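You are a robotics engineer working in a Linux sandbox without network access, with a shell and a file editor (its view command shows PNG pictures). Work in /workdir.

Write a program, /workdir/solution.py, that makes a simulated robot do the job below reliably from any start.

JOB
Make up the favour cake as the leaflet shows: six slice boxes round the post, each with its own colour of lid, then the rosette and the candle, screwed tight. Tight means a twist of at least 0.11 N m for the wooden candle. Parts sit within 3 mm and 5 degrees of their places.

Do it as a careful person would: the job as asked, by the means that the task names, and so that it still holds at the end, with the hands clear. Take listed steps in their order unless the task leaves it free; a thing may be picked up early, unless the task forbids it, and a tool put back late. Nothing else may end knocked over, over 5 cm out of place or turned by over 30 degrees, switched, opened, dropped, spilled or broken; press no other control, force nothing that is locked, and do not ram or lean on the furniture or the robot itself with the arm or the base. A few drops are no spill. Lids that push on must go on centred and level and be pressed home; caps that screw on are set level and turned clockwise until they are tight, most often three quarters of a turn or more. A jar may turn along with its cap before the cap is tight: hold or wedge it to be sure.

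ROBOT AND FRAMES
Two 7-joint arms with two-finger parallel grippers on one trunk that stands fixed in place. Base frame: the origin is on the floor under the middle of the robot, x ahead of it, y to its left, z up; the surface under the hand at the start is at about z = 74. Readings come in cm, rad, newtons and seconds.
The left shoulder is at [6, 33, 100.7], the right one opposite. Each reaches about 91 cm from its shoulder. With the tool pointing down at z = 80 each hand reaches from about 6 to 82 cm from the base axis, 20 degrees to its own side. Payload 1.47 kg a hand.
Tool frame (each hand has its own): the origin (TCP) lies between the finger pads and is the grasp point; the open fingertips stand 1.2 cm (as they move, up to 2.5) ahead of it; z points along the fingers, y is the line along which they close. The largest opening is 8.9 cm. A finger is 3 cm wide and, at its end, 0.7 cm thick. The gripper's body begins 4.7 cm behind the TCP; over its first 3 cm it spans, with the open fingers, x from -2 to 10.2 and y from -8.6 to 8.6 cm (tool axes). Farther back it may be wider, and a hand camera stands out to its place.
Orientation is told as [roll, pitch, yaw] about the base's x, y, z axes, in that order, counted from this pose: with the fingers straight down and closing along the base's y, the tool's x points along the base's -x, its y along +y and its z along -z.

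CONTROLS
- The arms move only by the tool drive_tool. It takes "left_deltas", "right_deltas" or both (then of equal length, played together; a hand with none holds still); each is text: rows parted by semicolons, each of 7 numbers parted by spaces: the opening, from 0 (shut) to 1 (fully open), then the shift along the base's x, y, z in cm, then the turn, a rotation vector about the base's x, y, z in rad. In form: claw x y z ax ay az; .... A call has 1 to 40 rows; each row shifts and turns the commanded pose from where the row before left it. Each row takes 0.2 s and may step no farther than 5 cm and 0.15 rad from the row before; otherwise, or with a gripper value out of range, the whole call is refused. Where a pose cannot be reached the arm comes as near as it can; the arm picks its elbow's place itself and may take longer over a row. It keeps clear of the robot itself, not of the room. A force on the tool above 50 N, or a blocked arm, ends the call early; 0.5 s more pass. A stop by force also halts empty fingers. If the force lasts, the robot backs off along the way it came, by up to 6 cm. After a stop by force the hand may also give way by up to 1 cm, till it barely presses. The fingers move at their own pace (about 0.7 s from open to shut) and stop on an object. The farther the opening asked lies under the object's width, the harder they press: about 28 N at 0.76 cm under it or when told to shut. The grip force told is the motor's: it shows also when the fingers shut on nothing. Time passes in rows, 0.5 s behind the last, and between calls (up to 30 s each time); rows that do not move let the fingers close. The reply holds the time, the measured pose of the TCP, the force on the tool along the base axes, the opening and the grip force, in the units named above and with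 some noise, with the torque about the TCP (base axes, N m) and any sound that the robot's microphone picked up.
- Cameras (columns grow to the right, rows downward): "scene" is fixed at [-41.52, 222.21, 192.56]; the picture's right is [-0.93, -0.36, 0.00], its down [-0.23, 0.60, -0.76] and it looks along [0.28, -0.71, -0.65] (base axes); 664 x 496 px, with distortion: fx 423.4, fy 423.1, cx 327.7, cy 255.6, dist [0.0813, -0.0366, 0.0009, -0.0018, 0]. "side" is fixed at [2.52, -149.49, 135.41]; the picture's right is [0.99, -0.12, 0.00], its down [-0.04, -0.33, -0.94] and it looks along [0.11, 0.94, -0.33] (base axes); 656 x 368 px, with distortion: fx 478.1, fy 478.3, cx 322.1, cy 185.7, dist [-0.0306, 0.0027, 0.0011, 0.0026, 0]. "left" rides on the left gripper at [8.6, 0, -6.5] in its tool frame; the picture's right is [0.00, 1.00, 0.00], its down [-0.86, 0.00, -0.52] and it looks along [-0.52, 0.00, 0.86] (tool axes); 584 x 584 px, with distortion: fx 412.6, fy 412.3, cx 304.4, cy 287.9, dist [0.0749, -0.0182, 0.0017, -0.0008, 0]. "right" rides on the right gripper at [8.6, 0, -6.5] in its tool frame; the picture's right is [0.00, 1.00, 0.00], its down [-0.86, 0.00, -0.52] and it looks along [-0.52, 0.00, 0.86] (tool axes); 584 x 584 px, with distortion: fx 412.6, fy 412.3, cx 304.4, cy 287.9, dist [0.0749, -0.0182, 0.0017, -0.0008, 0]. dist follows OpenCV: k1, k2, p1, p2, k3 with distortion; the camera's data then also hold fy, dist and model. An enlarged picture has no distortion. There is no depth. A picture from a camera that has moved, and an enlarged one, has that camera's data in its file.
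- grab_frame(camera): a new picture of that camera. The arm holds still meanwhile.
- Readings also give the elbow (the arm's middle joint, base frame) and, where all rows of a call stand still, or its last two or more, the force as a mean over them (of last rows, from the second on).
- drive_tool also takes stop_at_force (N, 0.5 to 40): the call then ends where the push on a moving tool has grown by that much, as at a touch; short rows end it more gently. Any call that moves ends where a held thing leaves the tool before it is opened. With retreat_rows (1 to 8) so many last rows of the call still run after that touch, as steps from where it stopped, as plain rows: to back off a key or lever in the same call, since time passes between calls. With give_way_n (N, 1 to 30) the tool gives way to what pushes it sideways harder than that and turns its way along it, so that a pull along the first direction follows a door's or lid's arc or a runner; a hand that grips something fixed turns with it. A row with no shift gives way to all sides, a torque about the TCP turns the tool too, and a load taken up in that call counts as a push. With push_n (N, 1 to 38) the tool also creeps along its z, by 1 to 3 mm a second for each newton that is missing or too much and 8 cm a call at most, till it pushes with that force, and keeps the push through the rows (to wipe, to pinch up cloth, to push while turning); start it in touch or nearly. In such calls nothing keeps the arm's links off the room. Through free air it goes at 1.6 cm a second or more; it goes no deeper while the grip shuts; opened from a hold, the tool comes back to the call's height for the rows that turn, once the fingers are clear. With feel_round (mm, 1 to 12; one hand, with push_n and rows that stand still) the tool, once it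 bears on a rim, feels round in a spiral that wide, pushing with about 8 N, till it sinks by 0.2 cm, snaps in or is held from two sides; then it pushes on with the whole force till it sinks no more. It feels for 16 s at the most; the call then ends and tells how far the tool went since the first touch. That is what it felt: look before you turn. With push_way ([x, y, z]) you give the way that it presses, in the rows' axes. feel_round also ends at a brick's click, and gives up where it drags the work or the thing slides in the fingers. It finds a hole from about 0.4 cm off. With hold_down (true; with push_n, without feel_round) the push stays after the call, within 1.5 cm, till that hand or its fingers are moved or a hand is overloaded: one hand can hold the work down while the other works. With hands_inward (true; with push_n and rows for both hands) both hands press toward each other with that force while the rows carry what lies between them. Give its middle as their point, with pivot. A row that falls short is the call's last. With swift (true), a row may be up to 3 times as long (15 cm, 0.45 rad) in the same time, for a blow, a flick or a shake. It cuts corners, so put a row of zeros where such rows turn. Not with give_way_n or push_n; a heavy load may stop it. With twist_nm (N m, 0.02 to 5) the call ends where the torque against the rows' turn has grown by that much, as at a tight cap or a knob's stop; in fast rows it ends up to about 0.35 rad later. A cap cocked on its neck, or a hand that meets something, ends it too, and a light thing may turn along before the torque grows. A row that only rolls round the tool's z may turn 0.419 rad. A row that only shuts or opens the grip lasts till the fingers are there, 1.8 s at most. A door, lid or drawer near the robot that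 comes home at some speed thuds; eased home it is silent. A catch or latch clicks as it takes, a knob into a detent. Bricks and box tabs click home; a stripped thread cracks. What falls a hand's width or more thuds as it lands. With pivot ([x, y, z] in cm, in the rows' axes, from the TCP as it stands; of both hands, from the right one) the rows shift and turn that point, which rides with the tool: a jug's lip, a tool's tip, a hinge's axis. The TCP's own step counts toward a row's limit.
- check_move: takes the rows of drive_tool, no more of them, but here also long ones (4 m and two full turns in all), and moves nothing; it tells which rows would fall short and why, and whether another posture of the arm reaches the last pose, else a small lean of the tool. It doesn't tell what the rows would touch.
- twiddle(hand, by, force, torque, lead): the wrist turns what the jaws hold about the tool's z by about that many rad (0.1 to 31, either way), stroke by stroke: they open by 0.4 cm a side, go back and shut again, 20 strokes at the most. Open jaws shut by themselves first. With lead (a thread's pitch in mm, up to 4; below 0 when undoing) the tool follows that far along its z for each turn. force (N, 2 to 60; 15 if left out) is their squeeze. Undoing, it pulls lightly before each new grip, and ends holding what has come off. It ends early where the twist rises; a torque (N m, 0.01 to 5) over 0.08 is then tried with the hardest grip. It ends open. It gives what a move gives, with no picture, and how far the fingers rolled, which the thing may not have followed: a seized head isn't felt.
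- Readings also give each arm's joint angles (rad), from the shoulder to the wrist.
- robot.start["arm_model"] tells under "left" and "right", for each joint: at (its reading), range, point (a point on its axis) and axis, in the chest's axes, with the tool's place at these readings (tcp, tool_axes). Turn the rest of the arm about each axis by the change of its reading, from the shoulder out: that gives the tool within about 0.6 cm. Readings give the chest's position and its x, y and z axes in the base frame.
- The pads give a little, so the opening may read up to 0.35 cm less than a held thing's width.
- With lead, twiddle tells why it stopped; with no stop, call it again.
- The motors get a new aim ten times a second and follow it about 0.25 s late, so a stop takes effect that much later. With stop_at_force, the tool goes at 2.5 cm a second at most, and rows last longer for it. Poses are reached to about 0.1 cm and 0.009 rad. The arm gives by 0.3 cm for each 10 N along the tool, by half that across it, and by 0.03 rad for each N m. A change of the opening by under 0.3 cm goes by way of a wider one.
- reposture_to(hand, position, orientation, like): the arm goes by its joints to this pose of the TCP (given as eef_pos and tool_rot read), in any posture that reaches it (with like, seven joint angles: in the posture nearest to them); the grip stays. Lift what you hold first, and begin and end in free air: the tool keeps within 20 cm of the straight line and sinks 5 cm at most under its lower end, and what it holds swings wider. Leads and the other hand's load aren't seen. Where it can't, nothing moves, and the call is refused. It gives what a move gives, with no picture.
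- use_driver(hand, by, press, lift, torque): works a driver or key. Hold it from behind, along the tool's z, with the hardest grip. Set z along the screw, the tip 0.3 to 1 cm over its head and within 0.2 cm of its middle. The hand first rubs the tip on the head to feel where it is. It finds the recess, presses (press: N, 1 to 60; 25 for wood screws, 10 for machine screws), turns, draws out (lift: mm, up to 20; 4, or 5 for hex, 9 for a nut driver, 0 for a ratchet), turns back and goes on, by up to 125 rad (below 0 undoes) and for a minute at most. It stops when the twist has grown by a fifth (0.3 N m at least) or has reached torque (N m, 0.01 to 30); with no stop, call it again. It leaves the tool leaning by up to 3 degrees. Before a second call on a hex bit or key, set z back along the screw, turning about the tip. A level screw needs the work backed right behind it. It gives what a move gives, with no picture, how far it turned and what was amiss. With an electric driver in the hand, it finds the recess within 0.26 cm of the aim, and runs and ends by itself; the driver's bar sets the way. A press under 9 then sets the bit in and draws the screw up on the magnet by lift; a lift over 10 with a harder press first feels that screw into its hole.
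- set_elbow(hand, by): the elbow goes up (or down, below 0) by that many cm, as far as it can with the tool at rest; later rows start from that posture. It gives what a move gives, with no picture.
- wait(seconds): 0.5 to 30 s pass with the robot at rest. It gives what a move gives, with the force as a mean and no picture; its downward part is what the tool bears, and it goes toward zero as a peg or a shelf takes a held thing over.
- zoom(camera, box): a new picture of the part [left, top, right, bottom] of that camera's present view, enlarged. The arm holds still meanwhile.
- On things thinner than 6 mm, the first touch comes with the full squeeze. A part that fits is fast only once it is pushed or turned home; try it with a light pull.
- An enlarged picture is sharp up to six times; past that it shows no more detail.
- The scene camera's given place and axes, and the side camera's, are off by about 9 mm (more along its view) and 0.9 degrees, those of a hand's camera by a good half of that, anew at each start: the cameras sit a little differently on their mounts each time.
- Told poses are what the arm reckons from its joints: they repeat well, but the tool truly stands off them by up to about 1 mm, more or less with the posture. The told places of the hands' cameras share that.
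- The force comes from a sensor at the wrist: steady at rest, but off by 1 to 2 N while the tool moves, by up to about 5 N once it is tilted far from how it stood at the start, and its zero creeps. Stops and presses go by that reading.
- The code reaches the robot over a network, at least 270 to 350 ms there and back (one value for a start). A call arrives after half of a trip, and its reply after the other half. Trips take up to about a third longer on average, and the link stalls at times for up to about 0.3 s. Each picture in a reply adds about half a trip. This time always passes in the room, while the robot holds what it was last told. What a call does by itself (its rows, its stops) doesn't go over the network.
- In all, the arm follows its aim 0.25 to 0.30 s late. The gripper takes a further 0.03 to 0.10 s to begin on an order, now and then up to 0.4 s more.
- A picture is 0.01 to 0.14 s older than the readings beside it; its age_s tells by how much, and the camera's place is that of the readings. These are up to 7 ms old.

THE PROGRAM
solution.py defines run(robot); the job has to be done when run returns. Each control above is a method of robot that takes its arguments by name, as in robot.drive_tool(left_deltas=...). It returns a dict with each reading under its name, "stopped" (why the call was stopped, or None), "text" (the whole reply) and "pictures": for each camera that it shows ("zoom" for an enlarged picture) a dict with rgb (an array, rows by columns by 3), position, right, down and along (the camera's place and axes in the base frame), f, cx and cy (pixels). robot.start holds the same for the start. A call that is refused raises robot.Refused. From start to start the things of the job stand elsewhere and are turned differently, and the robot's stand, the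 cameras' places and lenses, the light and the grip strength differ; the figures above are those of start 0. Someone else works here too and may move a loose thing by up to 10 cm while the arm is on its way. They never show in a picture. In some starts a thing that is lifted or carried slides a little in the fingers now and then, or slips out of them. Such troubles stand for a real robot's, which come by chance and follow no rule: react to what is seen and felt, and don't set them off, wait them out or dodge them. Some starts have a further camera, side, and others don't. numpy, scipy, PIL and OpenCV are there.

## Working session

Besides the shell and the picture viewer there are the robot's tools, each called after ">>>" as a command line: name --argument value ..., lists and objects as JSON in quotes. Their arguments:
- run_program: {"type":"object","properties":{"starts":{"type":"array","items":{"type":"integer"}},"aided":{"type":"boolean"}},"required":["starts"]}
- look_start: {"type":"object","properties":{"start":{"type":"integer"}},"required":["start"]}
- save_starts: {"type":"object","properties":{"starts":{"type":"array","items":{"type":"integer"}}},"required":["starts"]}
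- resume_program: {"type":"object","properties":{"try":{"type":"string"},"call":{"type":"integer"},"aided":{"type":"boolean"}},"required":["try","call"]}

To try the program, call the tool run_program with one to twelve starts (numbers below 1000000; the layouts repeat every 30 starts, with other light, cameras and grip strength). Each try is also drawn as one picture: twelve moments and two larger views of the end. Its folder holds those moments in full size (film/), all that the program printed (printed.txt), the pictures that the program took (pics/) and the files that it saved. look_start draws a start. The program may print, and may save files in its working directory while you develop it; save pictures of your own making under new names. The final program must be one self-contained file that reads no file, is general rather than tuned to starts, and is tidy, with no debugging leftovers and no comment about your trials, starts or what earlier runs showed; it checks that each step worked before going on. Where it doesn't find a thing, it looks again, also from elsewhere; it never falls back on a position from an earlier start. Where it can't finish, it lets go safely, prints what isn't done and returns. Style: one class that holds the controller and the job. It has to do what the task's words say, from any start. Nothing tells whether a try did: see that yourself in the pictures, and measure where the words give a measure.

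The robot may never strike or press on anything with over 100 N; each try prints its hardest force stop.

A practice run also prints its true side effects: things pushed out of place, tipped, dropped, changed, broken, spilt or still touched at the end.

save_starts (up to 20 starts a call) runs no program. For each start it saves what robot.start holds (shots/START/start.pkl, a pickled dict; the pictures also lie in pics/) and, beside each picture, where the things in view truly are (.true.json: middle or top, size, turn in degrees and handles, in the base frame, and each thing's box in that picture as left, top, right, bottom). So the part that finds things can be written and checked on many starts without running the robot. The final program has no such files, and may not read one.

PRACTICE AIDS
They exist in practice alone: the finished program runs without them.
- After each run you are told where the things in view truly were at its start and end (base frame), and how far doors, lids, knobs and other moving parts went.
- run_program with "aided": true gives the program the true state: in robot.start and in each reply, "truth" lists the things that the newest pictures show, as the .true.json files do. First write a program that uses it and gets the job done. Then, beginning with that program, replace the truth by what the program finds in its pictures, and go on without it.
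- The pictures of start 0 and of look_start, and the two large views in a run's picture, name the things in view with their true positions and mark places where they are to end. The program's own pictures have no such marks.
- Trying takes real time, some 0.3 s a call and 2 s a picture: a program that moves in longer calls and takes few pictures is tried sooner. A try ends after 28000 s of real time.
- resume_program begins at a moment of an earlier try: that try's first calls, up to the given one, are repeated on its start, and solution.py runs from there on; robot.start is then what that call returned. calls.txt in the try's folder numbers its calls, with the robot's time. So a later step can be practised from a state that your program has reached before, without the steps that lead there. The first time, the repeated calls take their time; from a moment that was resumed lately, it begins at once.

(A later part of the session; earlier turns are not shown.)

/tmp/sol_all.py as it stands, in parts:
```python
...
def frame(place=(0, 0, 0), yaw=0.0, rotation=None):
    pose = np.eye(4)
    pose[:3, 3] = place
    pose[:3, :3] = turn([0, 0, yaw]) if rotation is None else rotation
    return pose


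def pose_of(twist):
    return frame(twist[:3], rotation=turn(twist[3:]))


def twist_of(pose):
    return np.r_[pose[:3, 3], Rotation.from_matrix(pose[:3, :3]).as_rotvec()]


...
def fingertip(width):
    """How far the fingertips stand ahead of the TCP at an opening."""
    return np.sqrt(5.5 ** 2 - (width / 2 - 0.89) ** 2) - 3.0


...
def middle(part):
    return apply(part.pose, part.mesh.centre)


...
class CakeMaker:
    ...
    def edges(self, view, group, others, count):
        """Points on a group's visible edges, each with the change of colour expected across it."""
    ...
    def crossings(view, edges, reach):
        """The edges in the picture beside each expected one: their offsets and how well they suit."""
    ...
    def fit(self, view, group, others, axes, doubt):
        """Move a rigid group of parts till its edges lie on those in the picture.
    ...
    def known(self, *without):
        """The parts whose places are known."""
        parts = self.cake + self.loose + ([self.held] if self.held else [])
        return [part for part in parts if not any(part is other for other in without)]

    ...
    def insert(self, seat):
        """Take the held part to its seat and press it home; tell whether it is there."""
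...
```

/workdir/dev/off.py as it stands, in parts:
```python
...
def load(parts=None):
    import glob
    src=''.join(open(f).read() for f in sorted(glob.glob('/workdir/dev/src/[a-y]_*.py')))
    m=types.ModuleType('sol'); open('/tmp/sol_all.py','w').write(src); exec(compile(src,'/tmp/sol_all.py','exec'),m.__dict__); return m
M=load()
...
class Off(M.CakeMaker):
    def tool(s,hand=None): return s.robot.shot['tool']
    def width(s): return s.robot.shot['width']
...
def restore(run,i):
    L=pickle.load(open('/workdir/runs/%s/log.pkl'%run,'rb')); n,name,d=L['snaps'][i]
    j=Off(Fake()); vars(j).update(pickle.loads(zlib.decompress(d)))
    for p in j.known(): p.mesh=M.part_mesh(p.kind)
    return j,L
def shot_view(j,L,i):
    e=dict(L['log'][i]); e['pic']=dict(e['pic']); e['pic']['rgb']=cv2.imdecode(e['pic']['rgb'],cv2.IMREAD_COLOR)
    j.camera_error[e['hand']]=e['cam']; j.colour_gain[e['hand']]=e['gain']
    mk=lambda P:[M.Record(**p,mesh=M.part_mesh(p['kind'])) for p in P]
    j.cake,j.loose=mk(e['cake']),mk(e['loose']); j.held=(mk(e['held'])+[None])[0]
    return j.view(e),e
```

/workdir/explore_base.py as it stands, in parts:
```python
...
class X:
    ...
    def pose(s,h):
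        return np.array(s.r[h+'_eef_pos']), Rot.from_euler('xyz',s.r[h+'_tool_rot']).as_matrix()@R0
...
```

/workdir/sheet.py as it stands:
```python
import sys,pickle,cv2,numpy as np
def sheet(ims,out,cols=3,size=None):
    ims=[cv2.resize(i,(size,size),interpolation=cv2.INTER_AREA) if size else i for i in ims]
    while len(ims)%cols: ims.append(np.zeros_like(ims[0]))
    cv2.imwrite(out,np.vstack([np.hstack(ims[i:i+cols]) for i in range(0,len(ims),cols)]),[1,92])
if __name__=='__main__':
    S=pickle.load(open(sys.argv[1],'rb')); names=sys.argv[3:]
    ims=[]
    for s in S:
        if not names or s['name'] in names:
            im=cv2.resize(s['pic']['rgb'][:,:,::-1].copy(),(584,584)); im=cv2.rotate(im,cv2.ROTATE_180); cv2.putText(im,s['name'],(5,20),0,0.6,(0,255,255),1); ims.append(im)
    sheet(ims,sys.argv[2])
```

```bash
cd /workdir; cat dev/off.py; ls runs; ls runs/010_start1; sed -n '/SNAP 6 /,/SNAP 8 /p' runs/010_start1/log.txt | cut -c1-210
```

```text
import sys,pickle,time,numpy as np,cv2,types
sys.path.insert(0,'/workdir')
from sheet import sheet
def load(parts=None):
    import glob
    src=''.join(open(f).read() for f in sorted(glob.glob('/workdir/dev/src/[a-y]_*.py')))
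    m=types.ModuleType('sol'); open('/tmp/sol_all.py','w').write(src); exec(compile(src,'/tmp/sol_all.py','exec'),m.__dict__); return m
M=load()
class Fake:
    start={}
    def grab_frame(s,camera): return {'pictures':{camera:s.shot['pic']}}
class Off(M.CakeMaker):
    def tool(s,hand=None): return s.robot.shot['tool']
    def width(s): return s.robot.shot['width']
    def view(s,shot): s.robot.shot=shot; s.hand=shot['hand']; return s.look()
def truth_parts(t):
    P=[]
    for x in t[:15]:
        n=x['name'].split(); k=n[-1]
        P.append(M.new_part(k,M.frame([*x['centre'][:2],x['foot_top_z'][0]],np.radians(x['yaw'])),n[0] if k in('box','lid') else None)); P[-1].tilt=x['tilt']
    return P
def draw(j,v,groups,others=(),im=None,col=(0,255,0),z=1):
    if im is None: im=cv2.resize(np.clip(v.rgb[:,:,::-1],0,255).astype(np.uint8),None,fx=z,fy=z,interpolation=cv2.INTER_CUBIC)
    for g in groups:
        e=j.edges(v,g,list(others),1500)
        for p in e.pixels: 
            q=((p+.5)*z-.5).round().astype(int); im[q[1],q[0]]=col
    return im
import zlib
def restore(run,i):
    L=pickle.load(open('/workdir/runs/%s/log.pkl'%run,'rb')); n,name,d=L['snaps'][i]
    j=Off(Fake()); vars(j).update(pickle.loads(zlib.decompress(d)))
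    for p in j.known(): p.mesh=M.part_mesh(p.kind)
    return j,L
def shot_view(j,L,i):
    e=dict(L['log'][i]); e['pic']=dict(e['pic']); e['pic']['rgb']=cv2.imdecode(e['pic']['rgb'],cv2.IMREAD_COLOR)
    j.camera_error[e['hand']]=e['cam']; j.colour_gain[e['hand']]=e['gain']
    mk=lambda P:[M.Record(**p,mesh=M.part_mesh(p['kind'])) for p in P]
    j.cake,j.loose=mk(e['cake']),mk(e['loose']); j.held=(mk(e['held'])+[None])[0]
    return j.view(e),e
003_start0
004_start0
005_start0
006_start0
007_start12
007_start3
008_start0
009_start0
010_start1
010_start2
010_start4
010_start5
010_start6
010_start7
011_start5
012_start5
013_start4
014_start7
calls.txt
film
film.png
log.pkl
log.txt
pics
printed.txt
solution.py
 288.7 c144 SNAP 6 brown box
 293.8 c145 drive r 17  [30.0, -46.0, 101.96] F [0.0, -0.1, 0.1] Tz 0.03 yaw -3.14 ff 0.0 w 8.89  
 298.5 c146 drive l 19  [63.1, 51.19, 87.49] F [0.2, 0.5, -0.9] Tz 0.0 yaw 1.166 ff 0.1 w 2.16  
 298.5 c147 look #53 pick left
         fit box sup 0.87 suits 0.80 seen 1.00 d=[0.034, 0.018, 0.018, 0.0, -0.001, 0.0] [brown err [ 0.   -0.01  0.04] yaw -0.0 tilt 0.0/0]
         fit box sup 0.78 suits 0.87 seen 1.00 d=[-0.004, -0.0, 0.008, 0.0, -0.0, 0.0] [brown err [-0.82  1.08  0.05] yaw 120.0 tilt 0.1/0]
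         fit box sup 0.76 suits 0.81 seen 1.00 d=[-0.004, 0.0, 0.008, 0.0, -0.001, -0.0] [brown err [-1.36 -0.17  0.05] yaw -120.1 tilt 0.1/0]
 300.8 c148 drive l 3  [63.13, 51.21, 83.47] F [0.2, 0.0, -0.5] Tz 0.0 yaw 1.168 ff 0.1 w 2.16  
 303.9 c149 drive l 11 {'stop_at_force': 4.0} [63.15, 51.18, 78.49] F [0.1, 0.3, -0.6] Tz 0.0 yaw 1.168 ff 0.0 w 2.16  
 305.5 c150 drive l 2  [63.15, 51.2, 78.51] F [0.0, 0.4, -0.6] Tz 0.01 yaw 1.168 ff 26.9 w 0.58  
 307.2 c151 drive l 4  [63.06, 51.25, 80.94] F [0.0, 0.3, -1.2] Tz 0.0 yaw 1.168 ff 26.7 w 0.58  
 307.2 c152 look #54 pick left
         fit box sup 0.83 suits 0.89 seen 0.69 d=[-0.03, -0.024, 0.009, 0.003, 0.001, 0.002] [brown err [0.06 0.03 0.09] yaw -0.2 tilt 0.3/0]
         fit box sup 0.84 suits 0.90 seen 0.70 d=[-0.046, -0.031, 0.032, 0.007, -0.0, 0.003] [brown err [0.08 0.04 0.08] yaw -0.3 tilt 0.2/0]
 307.2 c152 PICK brown box left lean 0 cost 3.3 -> True cpu 0.6
 314.6 c153 drive l 28  [42.06, -5.85, 81.84] F [0.1, 0.9, -1.4] Tz 0.0 yaw 2.649 ff 26.4 w 0.58  
 314.6 c154 look #55 line_up left
         fit box sup 0.76 suits 0.87 seen 0.70 d=[0.075, 0.018, 0.006, 0.006, -0.003, 0.003] [brown err [-0.01 -0.01  0.01] yaw -0.5 tilt 0.5/0]
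         fit box sup 0.76 suits 0.88 seen 0.70 d=[0.085, 0.022, -0.004, 0.006, -0.003, 0.002] [brown err [-0.   -0.02  0.02] yaw -0.4 tilt 0.5/0]
         fit board+5 sup 0.80 suits 0.62 seen 0.19 d=[0.175, -0.052, -0.003, 0.001, -0.0, -0.005] [cake  err [ 0.05 -0.03  0.07] yaw 0.2 tilt 0.1/0]
         off [ 0.192 -0.016  0.01 ]
 317.4 c155 drive l 6 {'stop_at_force': 4.0} [43.25, -4.08, 80.69] F [-0.2, 0.2, -1.2] Tz -0.01 yaw 2.641 ff 26.8 w 0.58  
 317.4 c156 look #56 line_up left
         fit box sup 0.75 suits 0.87 seen 0.68 d=[0.034, -0.028, 0.012, 0.003, 0.003, 0.001] [brown err [ 0.05 -0.06  0.04] yaw 0.0 tilt 0.3/0]
         fit box sup 0.76 suits 0.86 seen 0.68 d=[0.048, -0.027, 0.008, 0.003, 0.007, 0.0] [brown err [ 0.07 -0.07  0.04] yaw 0.0 tilt 0.5/0]
         fit board+5 sup 0.65 suits 0.78 seen 0.22 d=[0.016, -0.002, 0.017, 0.001, 0.0, -0.0] [cake  err [ 0.07 -0.03  0.09] yaw 0.2 tilt 0.1/0]
         off [0.088 0.009 0.006]
 319.5 c157 drive l 2 {'stop_at_force': 4.0} [43.23, -3.98, 80.68] F [-0.1, 0.0, -1.0] Tz 0.0 yaw 2.649 ff 26.7 w 0.58  
 319.5 c158 look #57 line_up left
         fit box sup 0.76 suits 0.87 seen 0.69 d=[0.007, 0.005, -0.0, 0.001, 0.001, -0.001] [brown err [ 0.1  -0.07  0.01] yaw -0.5 tilt 0.1/0]
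         fit box sup 0.76 suits 0.87 seen 0.69 d=[0.015, 0.007, -0.007, 0.001, 0.002, -0.001] [brown err [ 0.1  -0.07  0.01] yaw -0.4 tilt 0.2/0]
         fit board+5 sup 0.65 suits 0.80 seen 0.22 d=[-0.007, -0.005, 0.01, 0.002, 0.0, 0.0] [cake  err [ 0.06 -0.03  0.09] yaw 0.2 tilt 0.1/0]
         off [ 0.022 -0.019  0.006]
 323.1 c159 drive l 9 {'stop_at_force': 3.5} [43.42, -3.71, 79.31] F [0.0, 0.5, -0.6] Tz 0.0 yaw 2.641 ff 26.7 w 0.58 STOP stopped in row 9 (left hand): the force on the tool changed by as much as was asked; th
 323.1 c159 MISS [ 0.03 -0.02  0.22] 0.003
 323.1 c160 look #58 insert left
         fit box sup 0.85 suits 0.80 seen 0.54 d=[0.005, 0.008, -0.004, 0.001, 0.002, 0.0] [brown err [ 0.11 -0.01  0.06] yaw 0.1 tilt 0.1/0]
         fit box sup 0.85 suits 0.80 seen 0.54 d=[0.012, 0.009, -0.011, -0.0, 0.003, -0.0] [brown err [ 0.12 -0.02  0.06] yaw 0.1 tilt 0.2/0]
         fit board+5 sup 0.76 suits 0.79 seen 0.18 d=[-0.009, -0.008, 0.02, 0.002, 0.001, 0.001] [cake  err [ 0.05 -0.03  0.09] yaw 0.3 tilt 0.1/0]
         off [0.058 0.029 0.005]
 323.1 c160 INSERT -> True missing [] cpu 1.4
 325.2 c161 drive l 2  [43.41, -3.71, 79.31] F [0.1, 0.5, -0.8] Tz -0.01 yaw 2.641 ff 0.0 w 2.2  
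 327.3 c162 drive l 6  [43.45, -3.58, 88.34] F [0.1, 0.0, -0.5] Tz 0.0 yaw 2.641 ff 0.0 w 2.2  
 327.3 c163 look #59 attempt left
         fit board+5 sup 0.74 suits 0.75 seen 0.60 d=[0.016, 0.019, 0.019, -0.0, 0.0, -0.002] [cake  err [ 0.06 -0.    0.09] yaw 0.2 tilt 0.0/0]
         fit box sup 0.80 suits 0.82 seen 0.94 d=[0.004, 0.036, 0.051, 0.0, 0.004, -0.003] [brown err [0.1  0.01 0.08] yaw 0.0 tilt 0.2/0]
         off [0.036 0.051 0.005]
         fit box sup 0.78 suits 0.82 seen 0.94 d=[0.007, -0.021, 0.011, 0.001, -0.0, -0.002] [brown err [0.08 0.01 0.04] yaw 0.1 tilt 0.0/0]
         off [0.022 0.011 0.002]
 327.3 c163 SETTLE brown box True off [0.022 0.011 0.002] [brown err [0.08 0.01 0.04] yaw 0.1 tilt 0.0/0] cpu 0.3
 327.3 c163 SNAP 7 cream lid
 331.6 c164 drive l 12  [40.28, 38.89, 87.22] F [0.1, -0.1, -0.8] Tz 0.0 yaw 1.22 ff 0.1 w 3.6  
 331.6 c165 look #60 pick left
         fit lid sup 0.65 suits 0.90 seen 1.00 d=[0.04, -0.017, -0.016, -0.0, -0.001, -0.004] [cream err [ 0.05 -0.02 -0.01] yaw -0.5 tilt 0.1/0]
         fit lid sup 0.50 suits 0.85 seen 1.00 d=[0.013, 0.011, -0.015, -0.0, -0.001, -0.002] [cream err [ 1.11  0.86 -0.03] yaw 119.5 tilt 0.1/0]
         fit lid sup 0.48 suits 0.83 seen 1.00 d=[0.005, 0.016, -0.015, -0.0, -0.0, 0.001] [cream err [-0.17  1.34 -0.03] yaw -120.4 tilt 0.1/0]
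 333.9 c166 drive l 3  [40.26, 38.71, 83.23] F [-0.1, 0.0, -0.5] Tz 0.0 yaw 1.211 ff 0.0 w 3.6  
 337.0 c167 drive l 11 {'stop_at_force': 4.0} [40.31, 38.84, 78.23] F [0.2, 0.4, -0.5] Tz 0.0 yaw 1.213 ff 0.0 w 3.6  
 338.7 c168 drive l 2  [40.29, 38.84, 78.22] F [0.0, 0.3, -0.7] Tz 0.0 yaw 1.213 ff 28.0 w 1.69  
 340.3 c169 drive l 4  [40.25, 38.85, 80.78] F [0.1, 0.2, -0.9] Tz 0.0 yaw 1.213 ff 28.0 w 1.69  
 340.3 c170 look #61 pick left
         fit lid sup 0.77 suits 0.82 seen 0.61 d=[0.011, -0.024, 0.013, 0.002, -0.005, -0.004] [cream err [ 0.03  0.1  -0.09] yaw -0.3 tilt 0.5/1]
         fit lid sup 0.79 suits 0.82 seen 0.61 d=[0.038, -0.021, -0.006, 0.003, -0.017, -0.003] [cream err [ 0.02  0.09 -0.08] yaw -0.3 tilt 1.2/1]
 340.3 c170 PICK cream lid left lean 0 cost 2.4 -> True cpu 0.5
 345.4 c171 drive l 17  [54.57, 3.32, 85.21] F [0.1, 0.4, -0.7] Tz 0.0 yaw 0.031 ff 27.6 w 1.69  
 345.4 c172 look #62 line_up left
         fit lid sup 0.70 suits 0.84 seen 0.59 d=[-0.038, 0.045, -0.044, -0.001, -0.002, 0.001] [cream err [ 0.08  0.   -0.  ] yaw -0.0 tilt 0.2/0]
         fit lid sup 0.70 suits 0.84 seen 0.59 d=[-0.031, 0.046, -0.054, -0.0, -0.004, 0.001] [cream err [0.08 0.   0.01] yaw -0.0 tilt 0.2/0]
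         fit board+6 sup 0.61 suits 0.77 seen 0.30 d=[0.052, 0.027, 0.006, -0.001, 0.0, 0.001] [cake  err [0.11 0.02 0.08] yaw 0.3 tilt 0.1/0]
         off [ 0.055 -0.008  0.006]
 348.0 c173 drive l 5 {'stop_at_force': 4.0} [53.06, 3.39, 84.11] F [0.2, 0.4, -0.7] Tz 0.0 yaw 0.023 ff 28.4 w 1.69  
 348.0 c174 look #63 line_up left
         fit lid sup 0.56 suits 0.87 seen 0.58 d=[0.005, 0.023, 0.003, -0.001, -0.0, 0.001] [cream err [ 0.07  0.   -0.01] yaw -0.6 tilt 0.1/0]
         fit lid sup 0.55 suits 0.87 seen 0.58 d=[0.008, 0.023, 0.001, -0.001, -0.001, 0.001] [cream err [ 0.06  0.   -0.01] yaw -0.6 tilt 0.1/0]
         fit lid sup 0.55 suits 0.87 seen 0.57 d=[0.007, 0.02, 0.002, -0.005, -0.001, 0.002] [cream err [ 0.07  0.01 -0.01] yaw -0.6 tilt 0.1/0]
         fit board+6 sup 0.70 suits 0.83 seen 0.34 d=[-0.007, 0.022, 0.0, -0.002, 0.001, -0.001] [cake  err [0.1  0.04 0.08] yaw 0.2 tilt 0.1/0]
         off [ 0.081 -0.013  0.004]
 350.1 c175 drive l 2 {'stop_at_force': 4.0} [53.09, 3.29, 84.11] F [0.0, 0.1, -0.8] Tz 0.0 yaw 0.023 ff 28.0 w 1.69  
 350.1 c176 look #64 line_up left
         fit lid sup 0.55 suits 0.86 seen 0.57 d=[0.001, 0.013, -0.005, -0.001, 0.001, 0.0] [cream err [ 0.1   0.02 -0.  ] yaw -0.6 tilt 0.1/0]
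         fit lid sup 0.56 suits 0.86 seen 0.57 d=[0.002, 0.013, -0.007, -0.001, 0.001, 0.0] [cream err [0.09 0.02 0.  ] yaw -0.6 tilt 0.1/0]
         fit lid sup 0.56 suits 0.86 seen 0.57 d=[0.002, 0.012, -0.007, -0.002, 0.001, 0.0] [cream err [0.09 0.02 0.  ] yaw -0.6 tilt 0.0/0]
         fit board+6 sup 0.68 suits 0.81 seen 0.34 d=[-0.009, 0.016, 0.007, -0.002, -0.0, 0.0] [cake  err [0.09 0.05 0.08] yaw 0.3 tilt 0.1/0]
         off [ 0.043 -0.006  0.004]
 353.9 c177 drive l 10 {'stop_at_force': 3.5} [53.08, 3.25, 82.42] F [-0.2, 0.8, 2.2] Tz 0.0 yaw 0.027 ff 27.4 w 1.69  
 355.6 c178 drive l 4 {'stop_at_force': 8.0} [53.08, 3.26, 82.4] F [0.2, 0.3, 0.5] Tz 0.01 yaw 0.027 ff 28.5 w 1.69 STOP stopped in row 4 (left hand): the force on the tool changed by as much as was asked; the 
 355.6 c178 MISS [ 0.03 -0.04  0.38] 0.003
 355.6 c179 look #65 insert left
         fit lid sup 0.70 suits 0.84 seen 0.56 d=[-0.004, 0.002, -0.026, 0.001, 0.001, -0.002] [cream err [0.1  0.09 0.01] yaw -0.3 tilt 0.1/0]
         fit lid sup 0.70 suits 0.84 seen 0.56 d=[-0.002, 0.002, -0.031, 0.001, 0.002, -0.002] [cream err [0.09 0.09 0.02] yaw -0.3 tilt 0.0/0]
         fit board+6 sup 0.68 suits 0.75 seen 0.28 d=[0.024, 0.022, 0.019, -0.002, -0.001, -0.001] [cake  err [0.12 0.06 0.09] yaw 0.2 tilt 0.1/0]
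         off [0.051 0.008 0.003]
 355.6 c179 INSERT -> True missing [] cpu 1.7
 357.9 c180 drive l 2  [53.07, 3.26, 82.28] F [0.3, 0.3, -0.6] Tz 0.0 yaw 0.027 ff 0.1 w 3.56  
 360.0 c181 drive l 6  [53.13, 3.23, 91.36] F [0.6, -0.1, -0.8] Tz 0.0 yaw 0.027 ff 0.0 w 3.56  
 360.0 c182 look #66 attempt left
         fit board+6 sup 0.74 suits 0.81 seen 0.47 d=[0.001, -0.045, 0.011, -0.001, 0.0, 0.001] [cake  err [0.12 0.01 0.09] yaw 0.3 tilt 0.0/0]
         fit lid sup 0.82 suits 0.87 seen 1.00 d=[0.034, -0.062, -0.049, -0.001, -0.009, 0.003] [cream err [ 0.1   0.03 -0.04] yaw -0.2 tilt 0.5/0]
         off [ 0.071 -0.049  0.01 ]
         fit lid sup 0.84 suits 0.87 seen 1.00 d=[0.013, -0.058, -0.004, -0.0, -0.0, 0.003] [cream err [0.1  0.03 0.  ] yaw -0.2 tilt 0.0/0]
         off [ 0.06  -0.004  0.003]
 360.0 c182 SETTLE cream lid True off [ 0.06  -0.004  0.003] [cream err [0.1  0.03 0.  ] yaw -0.2 tilt 0.0/0] cpu 0.3
 360.0 c182 SNAP 8 brown lid
```

```bash
cd /workdir; for r in 011_start5 012_start5 013_start4 014_start7; do echo == $r; ls runs/$r; cat runs/$r/solution.py | head -40; head -c 2500 runs/$r/printed.txt; done; ls dev
```

```text
== 011_start5
calls.txt
film
film.png
pics
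printed.txt
reach.pkl
solution.py
"""Make up the favour cake: six slice boxes, their lids, the rosette and the candle.

Lengths are in cm and angles in rad. A pose is a 4x4 matrix in the base frame. A part's own frame
lies in the middle of its underside, and a slice's x points from its tip to its back wall. Parts
are found and measured by laying their known shapes over the hand cameras' pictures.
"""
from functools import lru_cache
from itertools import product
from types import SimpleNamespace as Record

import cv2
import numpy as np
from numpy.linalg import inv, norm
from scipy.optimize import least_squares
from scipy.spatial.transform import Rotation

# The robot.
HANDS = ("left", "right")
SIDE = {"left": 1, "right": -1}
SHOULDER = {"left": np.array([6, 33, 100.7]), "right": np.array([6, -33, 100.7])}
TOOL_DOWN = np.diag([-1.0, 1.0, -1.0])
CAMERA_PLACE = np.array([8.6, 0, -6.5])
CAMERA_TILT = 0.543
FULL_OPENING = 8.9
FINGER = ((0, 0.7), (1, 0.7), (1.6, 1.3), (2.8, 1.3), (3.8, 2), (5, 2), (6, 3.2), (7.5, 4.2))

# The leaflet: the colours anticlockwise from above, and the pockets in the order they are filled.
COLOURS = ("pink", "cream", "brown")
POCKET_ORDER = (1, 2, 0, 3, 4, 5)
SEAT = {"box": (4.75, 0, 0.8), "lid": (0, 0, 3.4), "rosette": (0, 0, 5.7), "candle": (0, 0, 7.8)}
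STOCK = [(kind, colour, 2) for kind in ("box", "lid") for colour in COLOURS] + [
    ("rosette", None, 1), ("candle", None, 1)]
SLICE_MIDDLE = 0.787
THREAD_PITCH_MM = 1.25
TIGHT_NM = 0.11

# The width that the fingers hold of each part, and the opening with which they come to it.
HELD_WIDTH = {"box": 0.55, "lid": 1.7, "rosette": 2.35, "candle": 2.0}
OPEN_WIDTH = {"box": 2.2, "lid": 3.6, "rosette": 4.2, "candle": 4.0}

CHECK {'stopped': None, 'text': 'every row is in reach', 'every row is in reach': '', 'pictures': {}}
[62.02, 10.93, 90.09] [0.056, 0.407, 0.349, 1.777, -0.122, 0.815, -0.162] [22.01, 30.3, 125.72] ["left joints allow a turn about the tool's z of: [3.316, -3.491]"]
CHECK {'stopped': None, 'text': 'every row is in reach', 'every row is in reach': '', 'pictures': {}}
[61.08, -17.36, 89.9] [0.648, 1.063, 0.283, 0.675, -0.286, 1.262, 0.23] [27.5, 14.89, 110.5] ["left joints allow a turn about the tool's z of: [3.316, -2.967]"]
CHECK {'stopped': None, 'text': 'every row is in reach', 'every row is in reach': '', 'pictures': {}}
[61.1, -17.34, 90.05] [0.639, 1.049, 0.288, 0.7, -0.283, 1.246, 0.23] [27.53, 15.22, 110.9] ["left joints allow a turn about the tool's z of: [3.316, -2.967]"]
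CHECK {'stopped': None, 'text': 'every row is in reach', 'every row is in reach': '', 'pictures': {}}
[51.94, -14.14, 90.02] [0.471, 0.616, 0.445, 1.485, -0.363, 0.939, -0.086] [23.51, 21.51, 121.91] ["left joints allow a turn about the tool's z of: [3.316, -3.665]"]
CHECK {'stopped': None, 'text': 'every row is in reach', 'every row is in reach': '', 'pictures': {}}
[34.98, -22.08, 90.02] [0.71, 0.515, 0.487, 1.642, -0.394, 0.922, 0.25] [18.4, 19.09, 123.91] ["left joints allow a turn about the tool's z of: [3.665, -3.491]"]
CHECK {'stopped': None, 'text': 'every row is in reach', 'every row is in reach': '', 'pictures': {}}
[35.06, -27.96, 89.99] [0.876, 0.862, 0.466, 1.033, -0.365, 1.321, 0.182] [20.4, 12.1, 116.2] ["left joints allow a turn about the tool's z of: [3.316, -3.142]"]
[49.98, 24.99, 91.96] [0.07, -0.023, 0.108, 2.211, 0.007, 0.949, 0.175] [10.51, 32.12, 130.09] ["left joints allow a turn about the tool's z of: [3.142, -2.793]"]
[59.97, 4.91, 92.0] [0.314, 0.518, 0.215, 1.484, -0.113, 1.154, 0.548] [23.7, 26.1, 123.59] ["left joints allow a turn about the tool's z of: [4.014, -2.618]"]
[50.04, -25.0, 91.93] [0.374, -0.019, -0.194, 2.204, -0.005, 0.955, 0.178] [10.7, -32.3, 130.08] ["right joints allow a turn about the tool's z of: [2.793, -3.142]"]
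[60.04, -5.02, 92.08] [0.562, 0.51, -0.108, 1.487, 0.059, 1.147, 0.45] [22.3, -23.4, 123.69] ["right joints allow a turn about the tool's z of: [2.793, -3.84]"]
== 012_start5
calls.txt
film
film.png
printed.txt
solution.py
def run(robot):
    print(robot.start['text'])
time_s: 316.6
left_eef_pos: [53.37, -12.61, 89.16]
left_tool_rot: [-0.001, 0.178, 2.04]
left_force: [-0.3, 0.1, -0.1]
left_wrist_torque: [-0.01, -0.05, -0.01]
left_grip_width: 0.56
left_finger_force: 27.2
left_joint angles: [3.06, -1.278, -1.592, 1.417, -1.321, 1.422, 0.236]
left_elbow: [34.39, 30.1, 109.01]
left hand out of reach, approached as far as the arm can: row 18 (row 18: joint 1 at its end (1 is at the shoulder); short by 2.0 cm and 0.035 rad)
right_eef_pos: [30.06, -45.99, 101.92]
right_tool_rot: [-0.001, 0.536, -3.14]
right_force: [-0.4, 0.2, -0.3]
right_wrist_torque: [-0.03, -0.08, 0.01]
right_grip_width: 8.88
right_finger_force: 0.0
right_joint angles: [2.112, 1.169, -2.971, 2.829, 0.632, 1.199, -1.091]
right_elbow: [-6.11, -11.16, 116.91]
left joints allow a turn about the tool's z of: [3.316, -2.793]
chest position: [0.0, -0.01, 100.71]
chest axes: [[1.0, 0.0, 0.0], [0.0, 1.0, 0.0], [0.0, 0.0, 1.0]]
== 013_start4
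calls.txt
film
film.png
printed.txt
solution.py
def run(robot):
    print(robot.start['text'])
time_s: 145.1
left_eef_pos: [30.01, 46.0, 102.04]
left_tool_rot: [0.002, 0.544, -3.141]
left_force: [2.1, 1.4, -0.2]
left_wrist_torque: [-0.15, 0.24, -0.1]
left_grip_width: 8.89
left_finger_force: 0.1
left_joint angles: [0.543, -1.765, -0.682, 2.786, -0.915, 1.508, 0.264]
left_elbow: [-17.6, 51.1, 99.1]
right_eef_pos: [72.05, 2.0, 83.3]
right_tool_rot: [0.012, 0.283, -2.725]
right_force: [0.8, -0.1, -0.7]
right_wrist_torque: [0.02, 0.11, 0.02]
right_grip_width: 0.58
right_finger_force: 25.9
right_joint angles: [3.058, -1.478, -1.585, 1.038, -1.641, 1.37, 0.553]
right_elbow: [35.5, -30.21, 103.31]
right hand out of reach, approached as far as the arm can: row 12 (row 12: joint 1 at its end (1 is at the shoulder); short by 0.7 cm and 0.052 rad)
right joints allow a turn about the tool's z of: [2.443, -3.491]
chest position: [0.0, -0.01, 100.7]
chest axes: [[1.0, -0.0001, 0.0], [0.0001, 1.0, 0.0], [0.0, 0.0, 1.0]]
== 014_start7
calls.txt
film
film.png
printed.txt
solution.py
def run(robot):
    print(robot.start['text'])
time_s: 170.5
left_eef_pos: [30.0, 45.94, 101.99]
left_tool_rot: [-0.004, 0.539, -3.137]
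left_force: [0.1, -0.3, 0.4]
left_wrist_torque: [0.02, 0.04, 0.01]
left_grip_width: 8.88
left_finger_force: 0.0
left_joint angles: [0.143, -1.468, -0.609, 2.838, -0.604, 1.178, -0.026]
left_elbow: [-22.0, 40.1, 108.01]
right_eef_pos: [72.37, -10.23, 85.96]
right_tool_rot: [0.002, 0.0, 2.615]
right_force: [0.0, -0.1, -0.6]
right_wrist_torque: [-0.01, -0.01, 0.0]
right_grip_width: 0.55
right_finger_force: 26.2
right_joint angles: [3.058, -1.393, -1.599, 0.754, -1.428, 1.682, 1.204]
right_elbow: [35.2, -30.19, 105.8]
right hand out of reach, approached as far as the arm can: row 9 (row 9: joint 1 at its end (1 is at the shoulder); short by 1.7 cm and 0.0 rad)
right joints allow a turn about the tool's z of: [1.745, -4.189]
chest position: [-0.01, -0.01, 100.71]
chest axes: [[1.0, 0.0001, 0.0], [-0.0001, 1.0, 0.0001], [0.0, -0.0001, 1.0]]
aided1.py
brief.sh
build.sh
candle_exp.py
colstat.py
off.py
refine.py
resume.sh
src
```

```bash
cd /workdir; cat > /tmp/held_eval.py <<'EOF'
import sys; sys.path.insert(0,'/workdir/dev')
from off import *
from numpy.linalg import inv,norm
rng=np.random.default_rng(1); out=[]
for run in sys.argv[2:]:
    j,L=restore(run,0)
    for i,e in enumerate(L['log']):
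        if not e['held'] or e['held'][0]['kind']!='lid' or not e['truth']: continue
        v,e=shot_view(j,L,i); p=j.held
        c=[x for x in e['truth'] if x['name'].split()[-1]==p.kind]
        x=min(c,key=lambda x:norm(np.array(x['centre'])-M.middle(p)))
        if x['tilt']>1.5: continue
        T=M.frame(x['centre'],np.radians(x['yaw']))@M.frame(-p.mesh.centre)
        others=j.known(p); pads=j.tool()@M.frame((0,0,M.fingertip(j.width())-0.7))
        p.pose=T; f=j.fit(v,[p],others,pads,(0.08,0.08,0.08,0.008,0.01,0.01)); ref=f.motion@T
        for slip in (0,1,1):
            d=np.zeros(6) if not slip else rng.standard_normal(6)*[0.12,0,0.25,0,0.08,0.03]
            p.pose=pads@M.pose_of(d)@inv(pads)@ref; start=p.pose.copy(); R=[]
            for doubt in ((0.05,0.05,0.05,0.008,0.01,0.03),(0.15,0.06,0.4,0.01,0.08,0.06),(0.5,0.1,0.8,0.03,0.3,0.15)):
                f=j.fit(v,[p],others,pads,doubt); er=M.twist_of(inv(ref)@f.motion@start)
                R.append((f.support,f.suits,norm(er[:3]),norm(er[3:])))
            out.append((run,i,e['name'],p.colour,slip,d,R))
pickle.dump(out,open(sys.argv[1],'wb'))
EOF
(python /tmp/held_eval.py /tmp/h1.pkl 009_start0 010_start1 010_start4 &  python /tmp/held_eval.py /tmp/h2.pkl 010_start2 010_start5 010_start7; wait)
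cat > /tmp/held_show.py <<'EOF'
import pickle,numpy as np
out=pickle.load(open('/tmp/h1.pkl','rb'))+pickle.load(open('/tmp/h2.pkl','rb'))
print(len(out))
for o in out:
    R=np.array(o[6])
    if not o[4] and (R[1:,2].max()>0.15 or R[0,0]<0.5): print(o[:4],R.round(2).tolist())
S=np.array([o[6] for o in out if o[4]]); N=np.array([o[6] for o in out if not o[4]])
print('noslip tight support pct',np.percentile(N[:,0,0],[0,5,25,50,75]).round(2))
for m in (0.03,0.05,0.08,0.1,0.12,0.15,0.2):
    def pick(R):
        b=0
        for k in (1,2):
            if R[k,0]>R[b,0]+m: b=k
        return R[b]
    a=np.array([pick(R) for R in N]); b=np.array([pick(R) for R in S])
    print(m,'noslip bad',(a[:,2]>0.15).mean().round(3),'slip bad',(b[:,2]>0.15).mean().round(3),(b[:,2]>0.3).mean().round(3),(b[:,3]>0.06).mean().round(3))
EOF
python /tmp/held_show.py
```

```text
Traceback (most recent call last):
  File "/tmp/held_eval.py", line 6, in <module>
    j,L=restore(run,0)
        ~~~~~~~^^^^^^^
  File "/workdir/dev/off.py", line 31, in restore
    L=pickle.load(open('/workdir/runs/%s/log.pkl'%run,'rb')); n,name,d=L['snaps'][i]
                                                                       ~^^^^^^^^^
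KeyError: 'snaps'
Traceback (most recent call last):
  File "/tmp/held_show.py", line 2, in <module>
    out=pickle.load(open('/tmp/h1.pkl','rb'))+pickle.load(open('/tmp/h2.pkl','rb'))
                    ~~~~^^^^^^^^^^^^^^^^^^^^
FileNotFoundError: [Errno 2] No such file or directory: '/tmp/h1.pkl'
```

```bash
cd /workdir; python /tmp/held_eval.py /tmp/h1.pkl 010_start1 010_start4; python /tmp/held_show.py
```

```text
237
('010_start5', 70, 'line_up', 'brown') [[0.72, 0.81, 0.03, 0.0], [0.71, 0.81, 0.07, 0.01], [0.7, 0.82, 0.22, 0.03]]
('010_start5', 71, 'line_up', 'brown') [[0.75, 0.8, 0.03, 0.0], [0.75, 0.81, 0.11, 0.01], [0.75, 0.81, 0.16, 0.02]]
('010_start5', 72, 'line_up', 'brown') [[0.76, 0.8, 0.02, 0.0], [0.76, 0.81, 0.1, 0.01], [0.75, 0.81, 0.15, 0.02]]
('010_start5', 73, 'insert', 'brown') [[0.45, 0.79, 0.01, 0.0], [0.58, 0.8, 0.45, 0.05], [0.58, 0.81, 0.46, 0.06]]
('010_start5', 78, 'insert', 'brown') [[0.4, 0.83, 0.01, 0.0], [0.59, 0.8, 0.42, 0.01], [0.6, 0.79, 0.53, 0.06]]
('010_start5', 83, 'insert', 'brown') [[0.51, 0.85, 0.01, 0.0], [0.47, 0.79, 0.4, 0.06], [0.41, 0.84, 0.03, 0.02]]
noslip tight support pct [0.4  0.56 0.69 0.79 0.84]
0.03 noslip bad 0.025 slip bad 0.076 0.044 0.006
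0.05 noslip bad 0.025 slip bad 0.07 0.038 0.006
0.08 noslip bad 0.025 slip bad 0.082 0.044 0.006
0.1 noslip bad 0.025 slip bad 0.089 0.044 0.006
0.12 noslip bad 0.025 slip bad 0.076 0.032 0.006
0.15 noslip bad 0.013 slip bad 0.089 0.032 0.025
0.2 noslip bad 0.0 slip bad 0.114 0.038 0.044
```

```bash
cd /workdir; cat > /tmp/v.py <<'EOF'
import sys; sys.path.insert(0,'/workdir/dev')
from off import *
from numpy.linalg import inv,norm
j,L=restore('010_start5',0); ims=[]
for i in (72,73,78):
    v,e=shot_view(j,L,i); p=j.held
    c=[x for x in e['truth'] if x['name'].split()[-1]==p.kind]
    x=min(c,key=lambda x:norm(np.array(x['centre'])-M.middle(p))); print(x, e['tool'][:3,3], e['width'])
    T=M.frame(x['centre'],np.radians(x['yaw']))@M.frame(-p.mesh.centre)
    others=j.known(p); pads=j.tool()@M.frame((0,0,M.fingertip(j.width())-0.7))
    p.pose=T; f=j.fit(v,[p],others,pads,(0.08,0.08,0.08,0.008,0.01,0.01)); p.pose=f.motion@T
    g=np.clip(255*(v.rgb[:,:,::-1]/255)**0.7,0,255).astype(np.uint8)
    im=cv2.resize(g,None,fx=1.5,fy=1.5,interpolation=cv2.INTER_CUBIC)
    ims.append(im[130:800,100:800].copy())
    ed=j.edges(v,[p],others,400); o,s=j.crossings(v,ed,5); w=(s*np.exp(-0.5*(o/1.2)**2)).max(1)
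    for q,ww in zip(ed.pixels,w): cv2.circle(im,tuple(((q+.5)*1.5-.5).round().astype(int)),1,(0,int(255*ww),int(255*(1-ww))),-1)
    ims.append(im[130:800,100:800])
cv2.imwrite('/tmp/a.png',np.vstack([np.hstack(ims[0::2]),np.hstack(ims[1::2])]))
EOF
python /tmp/v.py
```

```text
{'name': 'brown slice lid', 'centre': [65.8, -7.9, 81.5], 'size': [6.8, 9.1, 3.2], 'yaw': 26.0, 'tilt': 0, 'foot_top_z': [79.8, 83.1]} [66.8  -7.47 84.1 ] 1.68
{'name': 'brown slice lid', 'centre': [65.8, -7.8, 79.8], 'size': [6.8, 9.1, 3.2], 'yaw': 26.0, 'tilt': 0, 'foot_top_z': [78.2, 81.4]} [66.86 -7.41 82.45] 1.68
{'name': 'brown slice lid', 'centre': [65.9, -7.9, 79.8], 'size': [6.8, 9.1, 3.2], 'yaw': 26.0, 'tilt': 0, 'foot_top_z': [78.2, 81.4]} [66.88 -7.46 82.41] 1.68
```

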